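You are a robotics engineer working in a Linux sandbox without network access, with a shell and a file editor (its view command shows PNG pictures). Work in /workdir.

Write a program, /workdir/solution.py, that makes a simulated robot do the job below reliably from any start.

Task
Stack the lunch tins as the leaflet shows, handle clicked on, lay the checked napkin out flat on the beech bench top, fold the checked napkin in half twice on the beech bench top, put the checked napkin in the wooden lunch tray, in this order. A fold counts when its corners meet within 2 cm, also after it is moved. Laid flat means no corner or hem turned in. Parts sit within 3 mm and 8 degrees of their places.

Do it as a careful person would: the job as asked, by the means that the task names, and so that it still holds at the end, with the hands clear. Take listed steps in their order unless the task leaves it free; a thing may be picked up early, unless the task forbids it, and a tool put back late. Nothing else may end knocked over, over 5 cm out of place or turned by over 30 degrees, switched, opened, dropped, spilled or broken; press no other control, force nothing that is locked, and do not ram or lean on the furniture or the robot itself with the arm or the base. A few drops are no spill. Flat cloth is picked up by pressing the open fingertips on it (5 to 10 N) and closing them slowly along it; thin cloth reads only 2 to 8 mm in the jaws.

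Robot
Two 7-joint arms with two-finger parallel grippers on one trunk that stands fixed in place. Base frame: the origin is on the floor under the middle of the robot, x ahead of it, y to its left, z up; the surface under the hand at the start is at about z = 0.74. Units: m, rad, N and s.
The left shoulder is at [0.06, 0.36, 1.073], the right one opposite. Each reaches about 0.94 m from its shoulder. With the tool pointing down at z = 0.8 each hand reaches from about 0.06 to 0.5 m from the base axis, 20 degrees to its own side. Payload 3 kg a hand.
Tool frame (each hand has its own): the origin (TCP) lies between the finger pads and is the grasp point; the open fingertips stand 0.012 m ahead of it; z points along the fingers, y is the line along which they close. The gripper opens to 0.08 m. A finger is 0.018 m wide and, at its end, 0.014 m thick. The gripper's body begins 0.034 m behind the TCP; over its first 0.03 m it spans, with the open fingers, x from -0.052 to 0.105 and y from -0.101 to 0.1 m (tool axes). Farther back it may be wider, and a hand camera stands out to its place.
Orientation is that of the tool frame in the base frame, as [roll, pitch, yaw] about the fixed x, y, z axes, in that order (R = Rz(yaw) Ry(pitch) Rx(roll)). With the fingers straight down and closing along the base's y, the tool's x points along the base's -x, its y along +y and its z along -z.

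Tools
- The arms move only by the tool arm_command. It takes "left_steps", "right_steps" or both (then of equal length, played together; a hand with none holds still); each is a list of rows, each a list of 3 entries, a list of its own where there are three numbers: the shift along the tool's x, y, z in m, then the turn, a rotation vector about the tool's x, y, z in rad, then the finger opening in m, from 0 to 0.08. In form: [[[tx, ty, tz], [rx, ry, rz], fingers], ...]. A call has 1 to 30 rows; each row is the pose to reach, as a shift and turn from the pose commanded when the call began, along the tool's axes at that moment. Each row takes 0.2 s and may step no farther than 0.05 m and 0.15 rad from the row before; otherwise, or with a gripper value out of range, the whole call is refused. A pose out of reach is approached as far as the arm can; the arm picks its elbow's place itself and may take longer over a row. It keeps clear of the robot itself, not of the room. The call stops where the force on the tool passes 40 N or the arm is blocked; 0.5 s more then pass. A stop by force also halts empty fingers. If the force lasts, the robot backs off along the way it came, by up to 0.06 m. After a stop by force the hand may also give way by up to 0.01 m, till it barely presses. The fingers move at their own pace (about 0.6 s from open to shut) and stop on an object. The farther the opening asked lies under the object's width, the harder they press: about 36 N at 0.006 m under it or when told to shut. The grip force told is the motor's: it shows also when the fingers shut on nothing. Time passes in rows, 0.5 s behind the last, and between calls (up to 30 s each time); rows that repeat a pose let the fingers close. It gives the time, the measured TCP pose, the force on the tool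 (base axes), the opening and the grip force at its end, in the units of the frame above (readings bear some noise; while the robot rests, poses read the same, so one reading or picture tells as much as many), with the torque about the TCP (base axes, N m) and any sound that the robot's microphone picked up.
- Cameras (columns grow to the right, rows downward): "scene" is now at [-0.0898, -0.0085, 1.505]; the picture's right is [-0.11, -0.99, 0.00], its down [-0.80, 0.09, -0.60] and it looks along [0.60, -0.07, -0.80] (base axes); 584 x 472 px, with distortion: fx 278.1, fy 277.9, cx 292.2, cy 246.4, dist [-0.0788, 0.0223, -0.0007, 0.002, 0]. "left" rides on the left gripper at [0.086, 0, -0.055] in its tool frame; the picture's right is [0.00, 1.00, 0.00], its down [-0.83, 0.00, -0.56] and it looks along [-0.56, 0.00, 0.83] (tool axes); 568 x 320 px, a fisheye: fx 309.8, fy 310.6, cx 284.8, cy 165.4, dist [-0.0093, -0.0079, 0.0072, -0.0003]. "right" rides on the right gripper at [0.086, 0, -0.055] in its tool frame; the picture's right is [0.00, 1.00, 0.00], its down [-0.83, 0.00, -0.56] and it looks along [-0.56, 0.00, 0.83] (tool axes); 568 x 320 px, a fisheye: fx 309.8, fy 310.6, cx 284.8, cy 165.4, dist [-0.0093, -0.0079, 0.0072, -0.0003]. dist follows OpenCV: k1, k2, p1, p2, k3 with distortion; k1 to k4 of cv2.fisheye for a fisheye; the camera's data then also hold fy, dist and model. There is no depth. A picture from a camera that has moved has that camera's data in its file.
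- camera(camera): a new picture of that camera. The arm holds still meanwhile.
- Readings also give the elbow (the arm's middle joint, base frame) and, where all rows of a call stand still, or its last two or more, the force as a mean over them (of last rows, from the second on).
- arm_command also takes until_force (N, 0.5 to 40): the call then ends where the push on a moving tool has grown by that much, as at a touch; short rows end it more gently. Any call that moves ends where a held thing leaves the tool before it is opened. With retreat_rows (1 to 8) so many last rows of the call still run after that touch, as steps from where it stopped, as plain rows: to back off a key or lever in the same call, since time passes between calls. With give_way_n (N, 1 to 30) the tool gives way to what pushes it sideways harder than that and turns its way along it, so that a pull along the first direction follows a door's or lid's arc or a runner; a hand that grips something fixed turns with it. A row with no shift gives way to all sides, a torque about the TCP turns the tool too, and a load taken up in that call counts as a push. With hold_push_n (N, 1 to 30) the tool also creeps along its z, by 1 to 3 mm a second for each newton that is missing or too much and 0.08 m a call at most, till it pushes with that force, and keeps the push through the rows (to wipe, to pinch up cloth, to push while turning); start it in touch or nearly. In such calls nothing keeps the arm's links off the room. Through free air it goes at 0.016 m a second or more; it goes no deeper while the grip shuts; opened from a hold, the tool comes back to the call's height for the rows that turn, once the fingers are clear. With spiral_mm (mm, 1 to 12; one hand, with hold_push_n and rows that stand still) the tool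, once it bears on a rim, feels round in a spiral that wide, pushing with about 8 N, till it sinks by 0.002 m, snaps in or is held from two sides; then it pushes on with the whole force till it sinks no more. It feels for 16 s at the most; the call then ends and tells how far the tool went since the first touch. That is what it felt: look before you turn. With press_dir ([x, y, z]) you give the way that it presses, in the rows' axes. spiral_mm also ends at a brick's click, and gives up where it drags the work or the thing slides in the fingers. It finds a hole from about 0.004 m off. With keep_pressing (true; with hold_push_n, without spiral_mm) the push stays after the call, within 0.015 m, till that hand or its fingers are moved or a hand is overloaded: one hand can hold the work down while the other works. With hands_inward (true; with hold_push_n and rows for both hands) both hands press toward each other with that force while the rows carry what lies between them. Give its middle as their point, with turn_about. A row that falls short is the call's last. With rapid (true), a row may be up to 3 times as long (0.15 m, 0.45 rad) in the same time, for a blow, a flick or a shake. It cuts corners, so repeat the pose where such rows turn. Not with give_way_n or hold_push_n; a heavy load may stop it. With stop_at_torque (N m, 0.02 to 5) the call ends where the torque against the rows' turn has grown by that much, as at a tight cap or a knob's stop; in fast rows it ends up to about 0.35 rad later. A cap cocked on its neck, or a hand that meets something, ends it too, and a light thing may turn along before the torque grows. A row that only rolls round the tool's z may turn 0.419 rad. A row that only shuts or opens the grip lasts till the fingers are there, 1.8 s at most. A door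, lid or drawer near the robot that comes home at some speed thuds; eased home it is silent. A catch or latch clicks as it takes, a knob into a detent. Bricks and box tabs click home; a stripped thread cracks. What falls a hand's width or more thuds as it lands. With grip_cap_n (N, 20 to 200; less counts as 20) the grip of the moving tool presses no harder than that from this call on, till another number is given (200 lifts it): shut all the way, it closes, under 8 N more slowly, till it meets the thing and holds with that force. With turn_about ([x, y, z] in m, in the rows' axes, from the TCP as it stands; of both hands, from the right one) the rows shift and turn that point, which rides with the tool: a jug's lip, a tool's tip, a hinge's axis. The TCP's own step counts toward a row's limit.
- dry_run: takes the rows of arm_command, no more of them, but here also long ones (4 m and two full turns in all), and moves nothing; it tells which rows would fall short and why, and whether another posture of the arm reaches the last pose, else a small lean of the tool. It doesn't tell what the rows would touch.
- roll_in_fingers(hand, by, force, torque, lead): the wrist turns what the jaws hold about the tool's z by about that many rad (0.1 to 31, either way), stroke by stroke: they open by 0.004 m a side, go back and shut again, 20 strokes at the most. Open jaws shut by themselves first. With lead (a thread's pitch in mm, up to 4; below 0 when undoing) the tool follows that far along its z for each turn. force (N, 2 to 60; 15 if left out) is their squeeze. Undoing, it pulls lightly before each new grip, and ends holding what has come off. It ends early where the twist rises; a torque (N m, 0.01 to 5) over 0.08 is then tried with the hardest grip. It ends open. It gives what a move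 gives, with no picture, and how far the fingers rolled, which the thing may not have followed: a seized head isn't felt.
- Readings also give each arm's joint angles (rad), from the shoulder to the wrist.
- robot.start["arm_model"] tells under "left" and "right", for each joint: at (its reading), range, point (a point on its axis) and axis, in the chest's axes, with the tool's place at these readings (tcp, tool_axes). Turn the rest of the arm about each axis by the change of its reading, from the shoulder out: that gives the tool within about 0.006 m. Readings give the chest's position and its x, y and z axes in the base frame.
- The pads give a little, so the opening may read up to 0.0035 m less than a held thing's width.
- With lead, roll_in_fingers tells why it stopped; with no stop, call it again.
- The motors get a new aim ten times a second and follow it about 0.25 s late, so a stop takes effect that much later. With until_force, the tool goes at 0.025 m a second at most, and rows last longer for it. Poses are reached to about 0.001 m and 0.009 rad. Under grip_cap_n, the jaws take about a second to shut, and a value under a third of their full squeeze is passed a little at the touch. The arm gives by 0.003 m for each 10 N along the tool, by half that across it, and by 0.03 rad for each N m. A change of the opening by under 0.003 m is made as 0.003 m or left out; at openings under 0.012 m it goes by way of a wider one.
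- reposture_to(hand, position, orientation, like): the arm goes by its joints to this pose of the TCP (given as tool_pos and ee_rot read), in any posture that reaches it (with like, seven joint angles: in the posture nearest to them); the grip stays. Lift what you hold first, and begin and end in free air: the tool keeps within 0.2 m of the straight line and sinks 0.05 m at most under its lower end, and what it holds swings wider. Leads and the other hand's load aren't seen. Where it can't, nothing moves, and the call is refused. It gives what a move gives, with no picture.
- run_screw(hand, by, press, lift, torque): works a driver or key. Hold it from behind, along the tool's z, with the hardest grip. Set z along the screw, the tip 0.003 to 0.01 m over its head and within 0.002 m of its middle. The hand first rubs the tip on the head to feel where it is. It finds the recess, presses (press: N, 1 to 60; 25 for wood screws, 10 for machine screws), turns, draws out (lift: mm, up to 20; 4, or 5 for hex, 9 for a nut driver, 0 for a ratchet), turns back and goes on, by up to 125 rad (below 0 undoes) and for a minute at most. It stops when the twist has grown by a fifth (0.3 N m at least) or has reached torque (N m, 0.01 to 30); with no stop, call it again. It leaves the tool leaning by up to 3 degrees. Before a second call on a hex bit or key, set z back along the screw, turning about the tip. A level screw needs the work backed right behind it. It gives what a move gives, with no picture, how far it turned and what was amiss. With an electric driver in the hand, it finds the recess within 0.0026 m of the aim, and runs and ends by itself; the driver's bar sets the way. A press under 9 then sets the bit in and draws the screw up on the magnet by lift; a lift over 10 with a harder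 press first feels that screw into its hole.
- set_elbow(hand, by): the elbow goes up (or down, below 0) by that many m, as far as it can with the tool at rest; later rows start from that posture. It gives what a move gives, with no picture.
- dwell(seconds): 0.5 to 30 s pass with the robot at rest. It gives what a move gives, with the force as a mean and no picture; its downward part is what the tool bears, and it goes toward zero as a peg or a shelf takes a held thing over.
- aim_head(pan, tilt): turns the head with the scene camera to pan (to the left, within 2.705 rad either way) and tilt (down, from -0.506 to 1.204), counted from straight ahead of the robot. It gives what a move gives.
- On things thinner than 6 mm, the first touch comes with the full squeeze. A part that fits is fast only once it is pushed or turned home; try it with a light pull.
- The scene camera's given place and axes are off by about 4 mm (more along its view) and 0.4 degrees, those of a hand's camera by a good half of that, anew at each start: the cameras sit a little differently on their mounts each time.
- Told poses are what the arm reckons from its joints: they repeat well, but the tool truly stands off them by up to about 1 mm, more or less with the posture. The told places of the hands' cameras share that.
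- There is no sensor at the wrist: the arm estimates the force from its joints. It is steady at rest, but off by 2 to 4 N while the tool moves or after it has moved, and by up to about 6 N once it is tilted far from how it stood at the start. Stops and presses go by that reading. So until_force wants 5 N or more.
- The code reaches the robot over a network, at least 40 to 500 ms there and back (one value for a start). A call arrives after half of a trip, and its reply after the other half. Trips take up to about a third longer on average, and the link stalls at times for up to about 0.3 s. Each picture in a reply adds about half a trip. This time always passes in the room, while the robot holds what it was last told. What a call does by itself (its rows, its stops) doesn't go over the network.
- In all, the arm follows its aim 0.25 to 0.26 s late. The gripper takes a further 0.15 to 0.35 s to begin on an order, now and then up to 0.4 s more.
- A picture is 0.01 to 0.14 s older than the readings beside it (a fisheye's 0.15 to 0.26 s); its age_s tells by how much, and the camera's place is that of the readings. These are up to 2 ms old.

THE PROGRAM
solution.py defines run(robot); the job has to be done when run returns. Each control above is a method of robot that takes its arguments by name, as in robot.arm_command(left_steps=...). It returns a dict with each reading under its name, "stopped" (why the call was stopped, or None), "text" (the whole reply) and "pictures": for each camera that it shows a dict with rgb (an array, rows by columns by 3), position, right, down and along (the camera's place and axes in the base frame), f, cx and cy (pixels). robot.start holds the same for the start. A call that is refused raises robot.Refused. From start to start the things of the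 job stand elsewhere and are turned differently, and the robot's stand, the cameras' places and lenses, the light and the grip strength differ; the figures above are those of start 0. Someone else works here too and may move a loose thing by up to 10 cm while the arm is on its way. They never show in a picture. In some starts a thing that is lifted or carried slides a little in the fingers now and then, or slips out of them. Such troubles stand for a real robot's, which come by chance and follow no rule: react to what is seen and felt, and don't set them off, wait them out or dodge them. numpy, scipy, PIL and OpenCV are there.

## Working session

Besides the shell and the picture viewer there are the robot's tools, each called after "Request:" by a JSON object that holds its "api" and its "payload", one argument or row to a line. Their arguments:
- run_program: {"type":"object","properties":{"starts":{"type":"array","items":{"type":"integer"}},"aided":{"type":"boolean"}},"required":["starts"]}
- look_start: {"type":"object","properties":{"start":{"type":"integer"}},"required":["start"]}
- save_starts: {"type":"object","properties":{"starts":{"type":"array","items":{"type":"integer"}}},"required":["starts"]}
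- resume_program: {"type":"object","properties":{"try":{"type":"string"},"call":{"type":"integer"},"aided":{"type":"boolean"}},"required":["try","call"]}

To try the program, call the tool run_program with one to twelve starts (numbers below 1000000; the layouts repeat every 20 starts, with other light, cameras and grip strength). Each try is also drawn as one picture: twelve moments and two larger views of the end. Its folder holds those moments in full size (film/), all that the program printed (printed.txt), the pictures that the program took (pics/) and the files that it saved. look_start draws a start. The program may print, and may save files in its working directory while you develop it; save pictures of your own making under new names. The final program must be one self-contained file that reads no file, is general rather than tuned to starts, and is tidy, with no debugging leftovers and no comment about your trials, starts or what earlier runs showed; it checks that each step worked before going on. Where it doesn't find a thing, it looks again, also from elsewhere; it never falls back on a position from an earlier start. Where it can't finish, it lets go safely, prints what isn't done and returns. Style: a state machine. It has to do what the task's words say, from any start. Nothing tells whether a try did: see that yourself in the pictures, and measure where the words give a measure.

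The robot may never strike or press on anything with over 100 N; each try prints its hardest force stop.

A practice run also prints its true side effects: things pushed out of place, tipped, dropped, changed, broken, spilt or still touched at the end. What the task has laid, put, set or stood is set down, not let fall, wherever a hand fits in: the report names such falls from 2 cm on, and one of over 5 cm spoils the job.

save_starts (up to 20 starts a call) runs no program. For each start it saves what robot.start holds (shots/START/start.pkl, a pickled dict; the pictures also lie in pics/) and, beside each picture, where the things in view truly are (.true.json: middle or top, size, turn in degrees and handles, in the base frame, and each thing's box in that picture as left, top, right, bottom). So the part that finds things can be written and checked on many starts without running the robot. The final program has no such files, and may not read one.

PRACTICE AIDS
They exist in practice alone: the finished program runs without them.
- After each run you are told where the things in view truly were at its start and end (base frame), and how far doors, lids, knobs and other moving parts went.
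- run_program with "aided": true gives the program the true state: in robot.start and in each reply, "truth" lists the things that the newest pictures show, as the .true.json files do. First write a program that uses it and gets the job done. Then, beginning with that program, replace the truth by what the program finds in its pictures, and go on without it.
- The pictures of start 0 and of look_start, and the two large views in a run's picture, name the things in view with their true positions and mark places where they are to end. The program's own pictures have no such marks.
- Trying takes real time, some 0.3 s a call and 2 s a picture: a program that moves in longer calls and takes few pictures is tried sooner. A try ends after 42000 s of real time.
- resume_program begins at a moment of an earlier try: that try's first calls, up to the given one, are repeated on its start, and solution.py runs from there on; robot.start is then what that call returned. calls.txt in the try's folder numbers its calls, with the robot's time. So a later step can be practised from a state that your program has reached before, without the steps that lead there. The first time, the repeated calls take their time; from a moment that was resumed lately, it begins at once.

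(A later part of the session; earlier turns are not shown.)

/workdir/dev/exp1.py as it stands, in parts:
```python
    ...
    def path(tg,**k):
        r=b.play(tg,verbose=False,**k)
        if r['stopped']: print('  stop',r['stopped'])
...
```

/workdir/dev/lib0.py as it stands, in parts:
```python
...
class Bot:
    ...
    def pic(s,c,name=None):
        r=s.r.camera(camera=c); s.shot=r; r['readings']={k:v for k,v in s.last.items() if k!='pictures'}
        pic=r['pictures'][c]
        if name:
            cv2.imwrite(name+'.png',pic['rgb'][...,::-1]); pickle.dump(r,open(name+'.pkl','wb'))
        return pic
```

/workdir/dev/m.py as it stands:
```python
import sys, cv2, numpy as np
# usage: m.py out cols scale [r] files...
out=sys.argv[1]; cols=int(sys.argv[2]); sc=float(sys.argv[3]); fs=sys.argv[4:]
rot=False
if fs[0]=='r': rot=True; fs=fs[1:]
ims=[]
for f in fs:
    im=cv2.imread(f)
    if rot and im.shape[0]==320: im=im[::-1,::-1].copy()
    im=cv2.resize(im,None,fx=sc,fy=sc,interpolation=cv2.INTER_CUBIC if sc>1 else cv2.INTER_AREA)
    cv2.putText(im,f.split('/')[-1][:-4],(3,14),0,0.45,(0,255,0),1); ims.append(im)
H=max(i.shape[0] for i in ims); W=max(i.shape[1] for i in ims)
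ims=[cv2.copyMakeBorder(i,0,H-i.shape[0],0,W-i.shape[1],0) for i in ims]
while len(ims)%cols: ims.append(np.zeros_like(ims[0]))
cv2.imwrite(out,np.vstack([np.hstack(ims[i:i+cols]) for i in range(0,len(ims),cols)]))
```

View /workdir/dev/a.png

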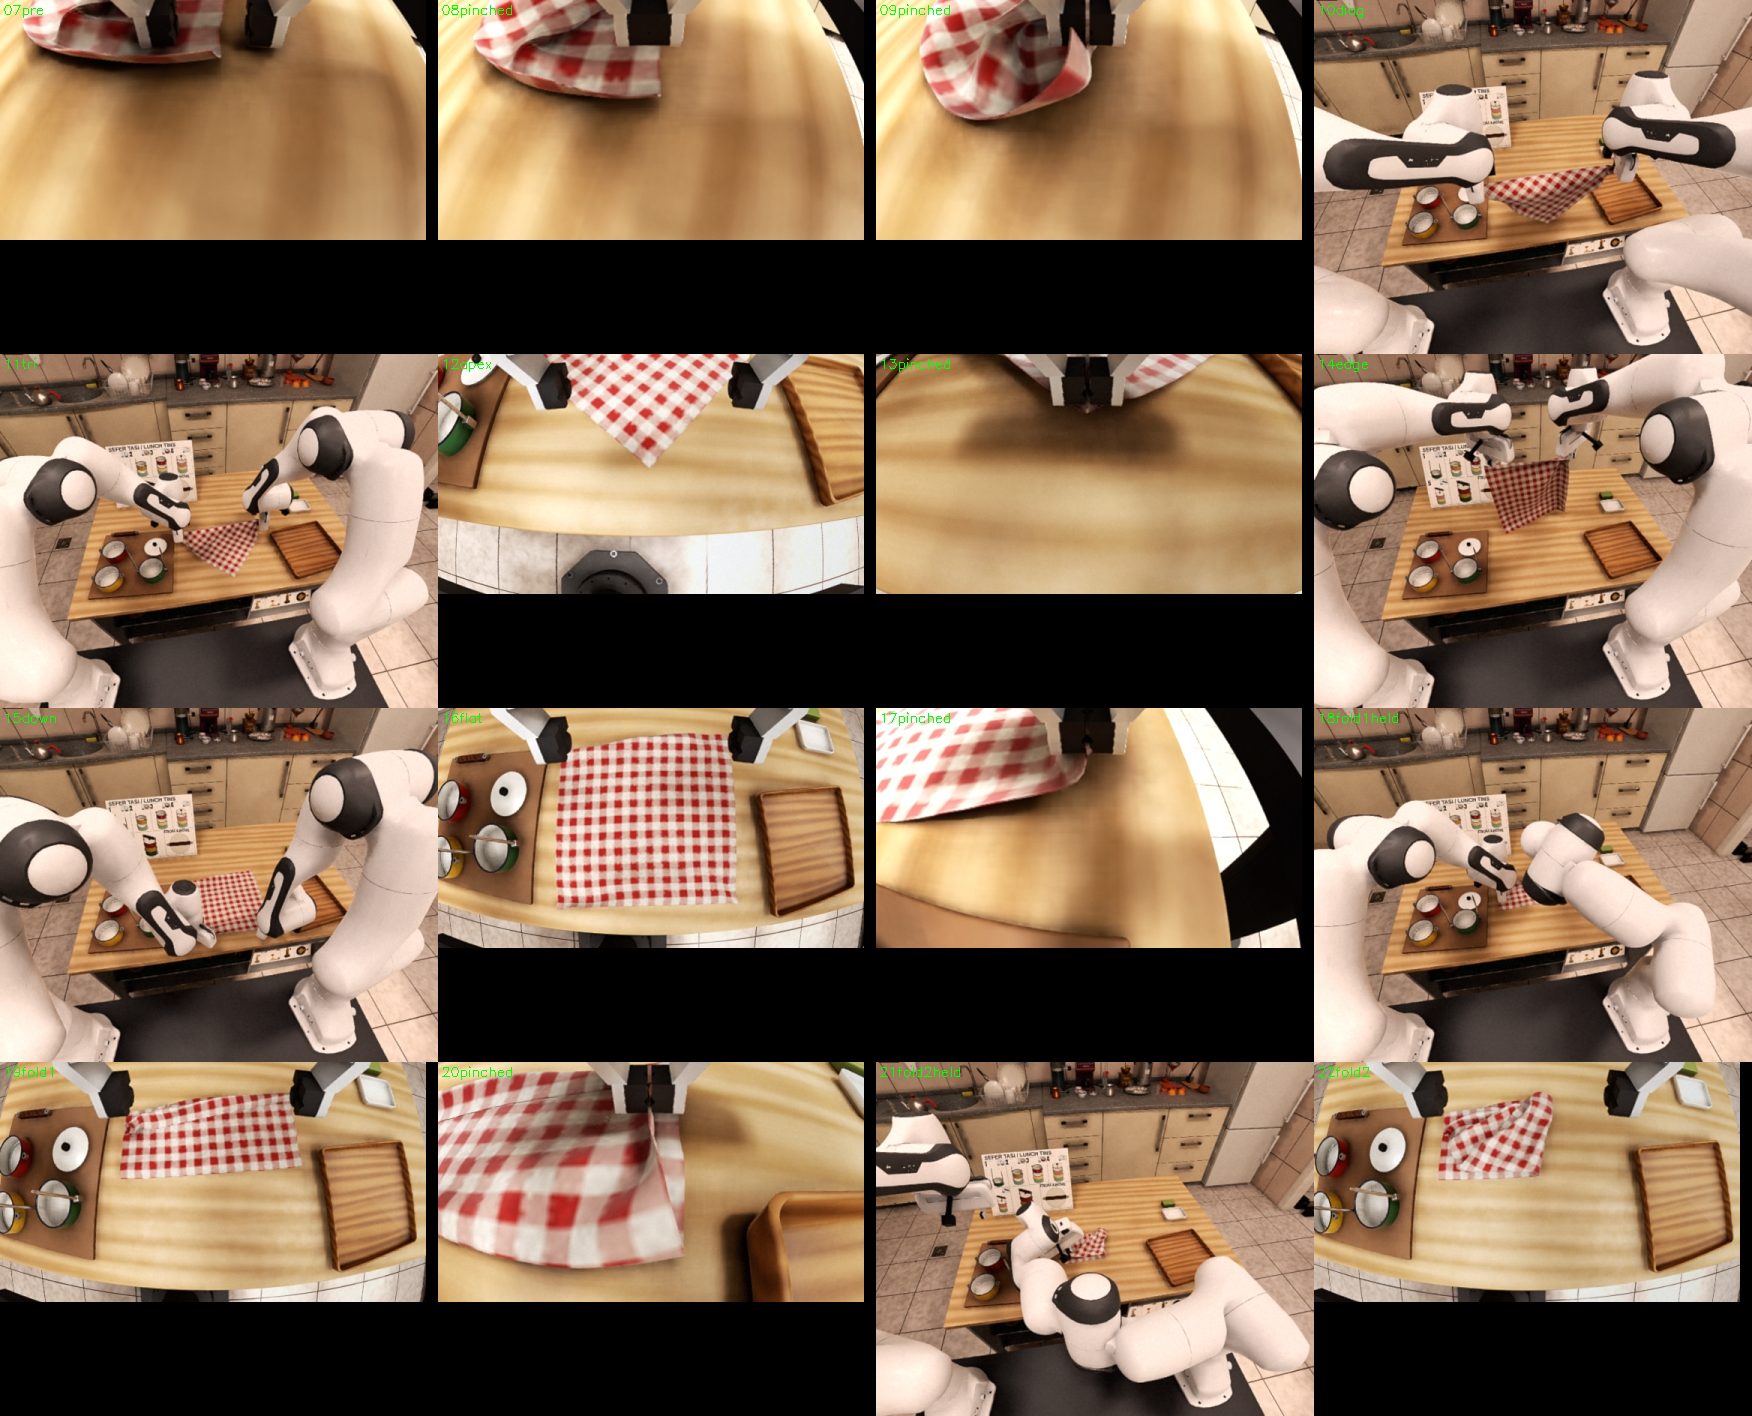

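```bash
cd /workdir
python3 - <<'E'
import pickle,glob,numpy as np
for s in (7,13):
  for f in sorted(glob.glob(f'runs/007_start{s}/[0-9]*.pkl'))[6:]:
    r=pickle.load(open(f,'rb'))['readings']
    print(s,f.split('/')[-1][:-4].ljust(11),*[f"{h[0]} {np.round(r[h+'_tool_pos'],2).tolist()} {np.round(r[h+'_joint angles'],1).tolist()} e{r[h+'_elbow'][2]:.2f}" for h in ('left','right')])
E
```

```text
7 06tip       l [0.49, -0.02, 0.95] [0.5, 0.3, 0.3, 2.0, -0.3, 1.0, -0.6] e1.35 r [0.49, -0.41, 0.88] [0.0, 0.0, -0.1, 2.6, 0.0, 0.5, -1.4] e1.39
7 07pre       l [0.41, -0.12, 0.76] [0.7, 0.7, 0.2, 2.0, -0.3, 0.5, -0.1] e1.26 r [0.49, -0.41, 0.88] [0.0, 0.0, -0.1, 2.6, 0.0, 0.5, -1.4] e1.39
7 08pinched   l [0.41, -0.12, 0.78] [0.7, 0.6, 0.3, 2.0, -0.3, 0.5, -0.2] e1.28 r [0.49, -0.41, 0.88] [0.0, 0.0, -0.1, 2.6, 0.0, 0.5, -1.4] e1.39
7 09pinched   l [0.41, -0.12, 0.78] [0.7, 0.6, 0.3, 2.0, -0.3, 0.5, -0.2] e1.28 r [0.49, -0.41, 0.88] [0.0, 0.0, -0.1, 2.6, 0.0, 0.5, -1.4] e1.39
7 10diag      l [0.35, 0.07, 1.03] [0.4, -0.4, 0.4, 2.6, 0.2, 0.9, -0.9] e1.40 r [0.35, -0.35, 1.03] [0.1, -0.8, -0.0, 2.9, -0.0, 1.1, -1.2] e1.35
7 11tri       l [0.6, 0.05, 0.79] [0.3, 0.7, 0.2, 1.9, -0.2, 0.6, -0.9] e1.27 r [0.6, -0.33, 0.79] [0.1, 0.5, -0.0, 2.2, 0.0, 0.4, -1.3] e1.31
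7 12apex      l [0.6, 0.05, 0.79] [0.3, 0.7, 0.2, 1.9, -0.2, 0.6, -0.9] e1.27 r [0.34, -0.15, 0.92] [0.4, -0.2, 0.1, 2.7, 0.2, 0.9, 0.4] e1.40
7 13pinched   l [0.6, 0.05, 0.79] [0.3, 0.7, 0.2, 1.9, -0.2, 0.6, -0.9] e1.27 r [0.38, -0.15, 0.78] [0.5, 0.3, 0.0, 2.7, -0.1, 0.1, 0.7] e1.36
7 14edge      l [0.67, 0.01, 1.08] [0.4, 0.5, 0.1, 1.4, -0.1, 1.3, -0.2] e1.31 r [0.67, -0.29, 1.08] [0.2, 0.2, -0.1, 1.8, 0.0, 1.2, -0.7] e1.37
7 15down      l [0.35, 0.01, 0.76] [0.7, 0.4, 0.1, 2.5, -0.2, 0.2, 0.2] e1.32 r [0.35, -0.29, 0.76] [0.2, 0.3, -0.0, 3.0, -0.0, -0.1, -0.6] e1.35
7 16flat      l [0.46, 0.28, 1.08] [0.3, -0.4, -0.1, 2.5, -0.0, 1.1, 0.2] e1.39 r [0.48, -0.14, 1.08] [-0.0, 0.0, 0.4, 2.0, 0.2, 1.6, 0.4] e1.38
7 17pinched   l [0.34, 0.02, 0.78] [0.8, 0.4, 0.1, 2.6, -0.1, 0.2, -0.6] e1.34 r [0.35, -0.29, 0.78] [-1.3, -0.7, 1.9, 2.8, 1.6, 0.7, -2.4] e1.29
7 18fold1held l [0.59, 0.02, 0.76] [0.5, 0.7, 0.0, 1.9, -0.1, 0.5, -0.9] e1.25 r [0.67, -0.29, 0.76] [-2.1, -1.1, 2.2, 1.8, 1.2, 0.9, -2.2] e1.18
7 19fold1     l [0.46, 0.28, 1.08] [0.4, -0.4, -0.2, 2.5, -0.1, 1.1, 0.3] e1.39 r [0.48, -0.14, 1.08] [-1.4, -1.0, 1.4, 1.9, 0.8, 2.0, -0.2] e1.27
7 20pinched   l [0.46, 0.28, 1.08] [0.4, -0.4, -0.2, 2.5, -0.1, 1.1, 0.3] e1.39 r [0.59, -0.3, 0.78] [-1.8, -1.2, 1.9, 2.2, 1.4, 1.1, -0.9] e1.16
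7 21fold2held l [0.46, 0.28, 1.08] [0.4, -0.4, -0.2, 2.5, -0.1, 1.1, 0.3] e1.39 r [0.52, -0.0, 0.78] [-1.4, -1.5, 1.9, 1.7, 1.0, 1.3, 0.0] e1.09
7 22fold2     l [0.46, 0.28, 1.08] [0.4, -0.4, -0.2, 2.5, -0.1, 1.1, 0.3] e1.39 r [0.48, -0.14, 1.08] [-1.4, -0.9, 1.4, 1.9, 0.8, 1.9, -0.2] e1.29
13 06tip       l [0.44, 0.05, 0.94] [0.5, 0.1, 0.3, 2.3, -0.2, 0.9, -0.7] e1.38 r [0.44, -0.34, 0.88] [0.1, -0.1, -0.0, 2.8, -0.0, 0.4, -1.2] e1.40
13 07pre       l [0.36, -0.05, 0.75] [0.9, 0.5, 0.1, 2.3, -0.1, 0.3, 1.3] e1.31 r [0.44, -0.34, 0.88] [0.1, -0.1, -0.0, 2.8, -0.0, 0.4, -1.2] e1.40
13 08pinched   l [0.36, -0.05, 0.78] [0.9, 0.4, 0.1, 2.4, -0.1, 0.3, 1.3] e1.32 r [0.44, -0.34, 0.88] [0.1, -0.1, -0.0, 2.8, -0.0, 0.4, -1.2] e1.40
13 09pinched   l [0.36, -0.04, 0.78] [0.5, 0.5, 0.4, 2.4, -0.5, 0.4, -0.0] e1.32 r [0.44, -0.34, 0.88] [0.1, -0.1, -0.0, 2.8, -0.0, 0.4, -1.2] e1.40
13 10pinched   l [0.36, -0.04, 0.78] [0.5, 0.5, 0.4, 2.4, -0.5, 0.4, -0.0] e1.32 r [0.44, -0.34, 0.88] [0.1, -0.1, -0.0, 2.8, -0.0, 0.4, -1.2] e1.40
13 11diag      l [0.3, 0.14, 1.03] [0.4, -0.7, 0.4, 2.8, 0.3, 1.0, -1.0] e1.36 r [0.3, -0.28, 1.03] [0.2, -1.0, 0.1, 3.0, 0.1, 1.2, -1.0] e1.31
13 12tri       l [0.55, 0.12, 0.79] [0.2, 0.5, 0.2, 2.2, -0.3, 0.5, -0.9] e1.31 r [0.55, -0.26, 0.79] [0.1, 0.4, 0.1, 2.4, -0.1, 0.4, -1.0] e1.33
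13 13apex      l [0.55, 0.12, 0.79] [0.2, 0.5, 0.2, 2.2, -0.3, 0.4, -0.9] e1.31 r [0.3, -0.08, 0.92] [0.5, -0.2, 0.3, 2.7, 0.3, 0.9, 0.5] e1.40
13 14pinched   l [0.55, 0.12, 0.79] [0.2, 0.5, 0.2, 2.2, -0.3, 0.4, -0.9] e1.31 r [0.33, -0.08, 0.78] [0.6, 0.3, 0.2, 2.7, -0.3, 0.2, 1.0] e1.35
13 15edge      l [0.62, 0.08, 1.08] [0.2, 0.2, 0.2, 1.8, -0.1, 1.2, -0.3] e1.36 r [0.62, -0.22, 1.08] [0.2, 0.1, 0.1, 1.9, -0.0, 1.1, -0.5] e1.38
13 16down      l [0.3, 0.08, 0.76] [0.7, 0.3, 0.1, 2.8, -0.4, 0.1, 0.4] e1.34 r [0.3, -0.23, 0.76] [0.6, 0.3, -0.1, 3.0, -0.2, -0.1, -0.1] e1.36
13 17flat      l [0.31, 0.12, 0.84] [0.4, -0.0, 0.4, 2.9, 0.0, 0.3, 0.1] e1.39 r [0.3, -0.23, 0.79] [-0.1, 0.1, 0.4, 3.0, -0.7, 0.1, 0.2] e1.38
13 18pinched   l [0.27, 0.09, 0.78] [0.6, 0.2, 0.2, 2.9, -0.4, 0.1, 0.6] e1.37 r [0.3, -0.22, 0.78] [0.2, 0.1, 0.0, 3.0, -1.0, 0.0, 0.4] e1.37
13 19pinched   l [0.26, 0.08, 0.78] [0.6, 0.2, 0.2, 2.9, -0.5, 0.1, 0.6] e1.37 r [0.3, -0.22, 0.78] [0.2, 0.1, 0.0, 3.0, -1.0, 0.0, 0.4] e1.37
13 20pinched   l [0.26, 0.08, 0.78] [0.6, 0.2, 0.2, 2.8, -0.5, 0.1, 0.6] e1.36 r [0.3, -0.22, 0.78] [0.2, 0.1, 0.0, 3.0, -1.0, 0.0, 0.4] e1.37
```

```bash
cd /workdir
python3 dev/m.py dev/a.png 4 0.75 r $(for s in 0 7 13 14 18; do ls runs/007_start$s/*tip.png; done)  $(for s in 13 14 18; do ls runs/007_start$s/*apex.png; done) $(for s in 13 14 18; do ls runs/007_start$s/*flat.png; done) runs/007_start0/00pre.png; for s in 0 7 13 14 18; do grep -E 'hang|laid|diag|tri' runs/007_start$s/printed.txt; done
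```

```text
t=27.3 hang [[0.435, 0.05, 0.965], [0.436, 0.027, 1.25], [0.431, 0.113, 0.972], [0.483, 0.151, 0.852]] 0.14 1.26
t=30.8 laid [[0.447, -0.151, 0.758], [0.435, -0.345, 0.881], [0.419, -0.123, 0.742], [0.48, 0.017, 0.754]] 0.33 0.891
t=27.9 hang [[0.581, -0.041, 0.975], [0.485, -0.06, 1.248], [0.53, -0.055, 0.96], [0.427, 0.069, 0.847]] 0.18 1.26
t=31.6 laid [[0.549, -0.275, 0.741], [0.483, -0.432, 0.879], [0.506, -0.197, 0.741], [0.408, -0.097, 0.757]] 0.32 0.891
t=62.4 diag [[0.385, -0.15, 0.799], [0.343, -0.367, 1.017], [0.331, -0.138, 0.785], [0.363, 0.087, 1.03]] 0.24 1.034
t=65.4 tri [[0.426, -0.146, 0.741], [0.593, -0.348, 0.777], [0.357, -0.15, 0.741], [0.613, 0.068, 0.788]] 0.51 0.797
t=33.8 hang [[0.51, 0.018, 0.961], [0.444, 0.007, 1.228], [0.439, 0.001, 0.934], [0.377, 0.073, 0.822]] 0.13 1.247
t=37.4 laid [[0.493, -0.203, 0.741], [0.445, -0.363, 0.853], [0.418, -0.165, 0.741], [0.351, -0.028, 0.756]] 0.3 0.876
t=78.8 diag [[0.334, -0.06, 0.818], [0.3, -0.297, 1.003], [0.228, -0.079, 0.799], [0.299, 0.156, 1.033]] 0.29 1.033
t=81.5 tri [[0.43, -0.062, 0.741], [0.558, -0.279, 0.755], [0.309, -0.079, 0.741], [0.55, 0.138, 0.793]] 0.54 0.793
t=35.1 hang [[0.467, 0.01, 0.923], [0.484, 0.047, 1.247], [0.569, 0.035, 0.911], [0.455, 0.119, 0.769]] 0.14 1.247
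t=39.6 laid [[0.449, -0.092, 0.741], [0.483, -0.325, 0.878], [0.522, -0.161, 0.741], [0.485, 0.097, 0.758]] 0.33 0.878
t=71.5 diag [[0.652, -0.028, 0.775], [0.623, -0.263, 1.028], [0.628, -0.01, 0.783], [0.629, 0.196, 1.023]] 0.21 1.028
t=75.0 tri [[0.624, -0.04, 0.741], [0.431, -0.263, 0.818], [0.602, -0.01, 0.741], [0.438, 0.196, 0.815]] 0.37 0.819
t=33.9 hang [[0.398, -0.083, 0.922], [0.441, -0.112, 1.253], [0.472, -0.138, 0.924], [0.465, 0.004, 0.787]] 0.16 1.253
t=37.7 laid [[0.398, -0.218, 0.744], [0.438, -0.482, 0.883], [0.435, -0.331, 0.741], [0.468, -0.059, 0.757]] 0.32 0.883
t=64.8 diag [[0.538, -0.187, 0.775], [0.58, -0.42, 1.032], [0.531, -0.19, 0.777], [0.592, 0.037, 1.028]] 0.19 1.032
t=68.1 tri [[0.562, -0.199, 0.741], [0.329, -0.401, 0.794], [0.548, -0.194, 0.741], [0.341, 0.017, 0.788]] 0.44 0.794
```

View /workdir/dev/a.png

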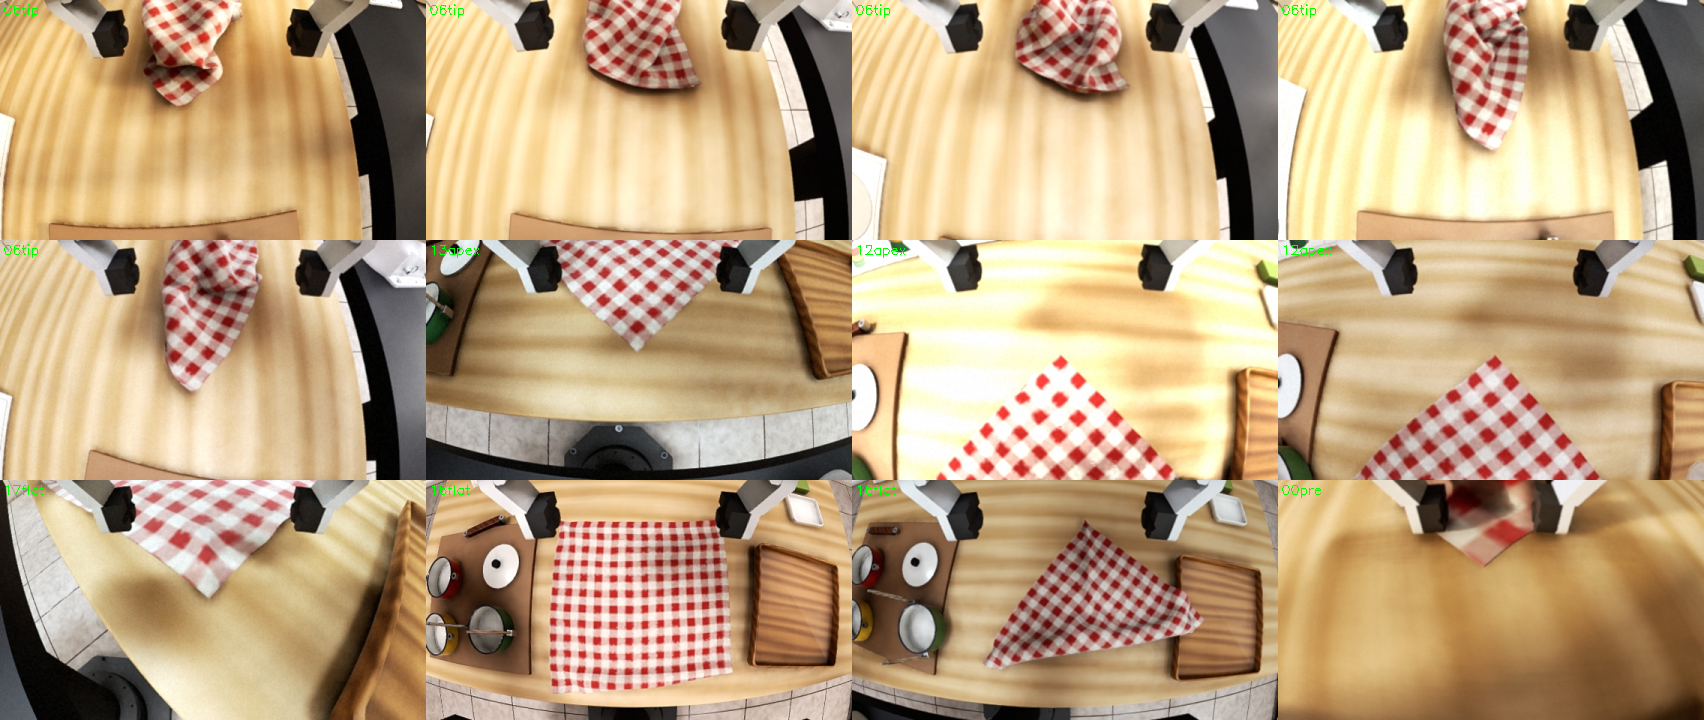

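```bash
cd /workdir
cat > dev/vis.py <<'E'
import numpy as np, cv2, pickle, json, glob
class View:
    def __init__(s,pic):
        s.rgb=np.asarray(pic['rgb']); s.pos=np.array(pic['position'],float)
        U,_,Vt=np.linalg.svd(np.array([pic['right'],pic['down'],pic['along']],float)); s.axes=U@Vt
        s.f=np.array([pic['f'],pic.get('fy',pic['f'])]); s.c=np.array([pic['cx'],pic['cy']]); s.k=np.array(pic['dist'],float); s.fish=pic['model']=='fisheye'
    def project(s,P):
        q=(np.asarray(P,float)-s.pos)@s.axes.T; k=s.k
        if s.fish:
            r=np.hypot(q[...,0],q[...,1])+1e-12; t=np.arctan2(r,q[...,2]); t2=t*t
            xy=q[...,:2]*(t*(1+t2*(k[0]+t2*(k[1]+t2*(k[2]+t2*k[3]))))/r)[...,None]
        else:
            z=np.maximum(q[...,2],1e-3); x=q[...,0]/z; y=q[...,1]/z; r2=x*x+y*y; g=1+r2*(k[0]+r2*(k[1]+r2*k[4]))
            xy=np.stack([x*g+2*k[2]*x*y+k[3]*(r2+2*x*x),y*g+k[2]*(r2+2*y*y)+2*k[3]*x*y],-1)
        return xy*s.f+s.c
    def ortho(s,centre,half,z,res=0.001):
        n=int(half/res); a=(n-np.arange(2*n+1))*res
        X,Y=np.meshgrid(centre[0]+a,centre[1]+a,indexing='ij')
        uv=s.project(np.stack([X,Y,np.full_like(X,z)],-1)).astype(np.float32)
        return cv2.remap(s.rgb,uv[...,0],uv[...,1],cv2.INTER_LINEAR)
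def load(f):
    r=pickle.load(open(f,'rb')); return View(next(iter(r['pictures'].values()))),r
E
python3 - <<'E'
import sys; sys.path.insert(0,'dev')
from vis import *
fs=['7/16flat','14/16flat','14/12apex','7/06tip','0/06tip','7/19fold1']
a=[];b=[]
for f in fs:
    v,r=load('runs/007_start%s.pkl'%f)
    t=[t for t in r['truth'] if 'napkin' in t['name']][0]
    im=v.ortho(t['centre'],0.24,0.741,0.0016)
    x=im.astype(np.float32)+4
    m=np.log(x[...,1]/x[...,2])
    for c in t['own_corners']:
        cv2.circle(im,(int(150-(c[1]-t['centre'][1])/0.0016),int(150-(c[0]-t['centre'][0])/0.0016)),2,(0,0,255),-1)
    a.append(im); b.append(cv2.applyColorMap(np.clip(m*300+40,0,255).astype(np.uint8),cv2.COLORMAP_JET)[...,::-1])
cv2.imwrite('dev/a.png',np.vstack([np.hstack(a),np.hstack(b)])[...,::-1])
E
```

```text
(no output)
```

View /workdir/dev/a.png

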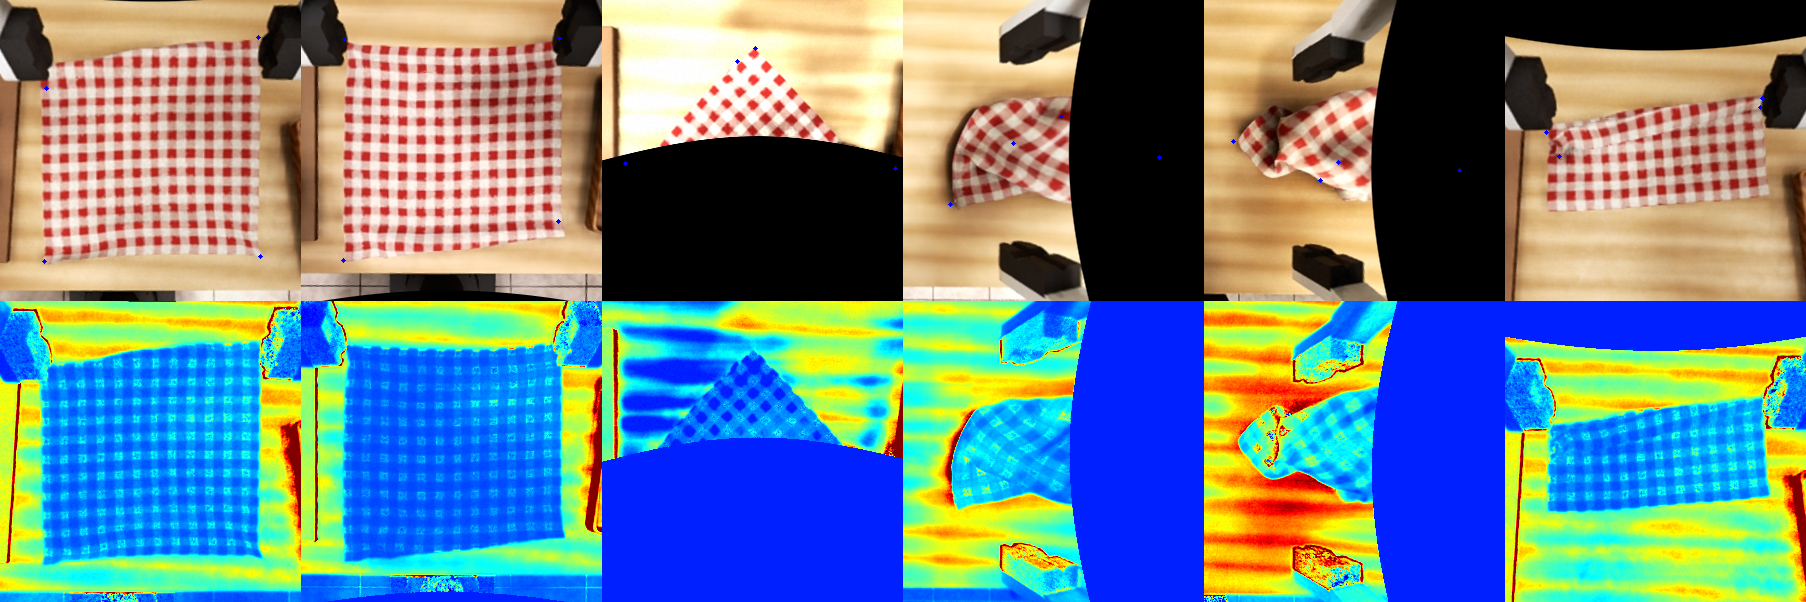

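```bash
cd /workdir; ls; ls dev runs
```

```text
dev
pics
runs
shots
solution.py
start0
dev:
a.png
b.png
exp1.py
lib0.py
m.py
mont.png
mont.py
vis.py

runs:
002_start1
003_start0
004_start0
005_start14
005_start17
005_start4
006_start0
006_start13
006_start14
006_start18
006_start7
006_start8
007_start0
007_start13
007_start14
007_start18
007_start7
007_start8
```

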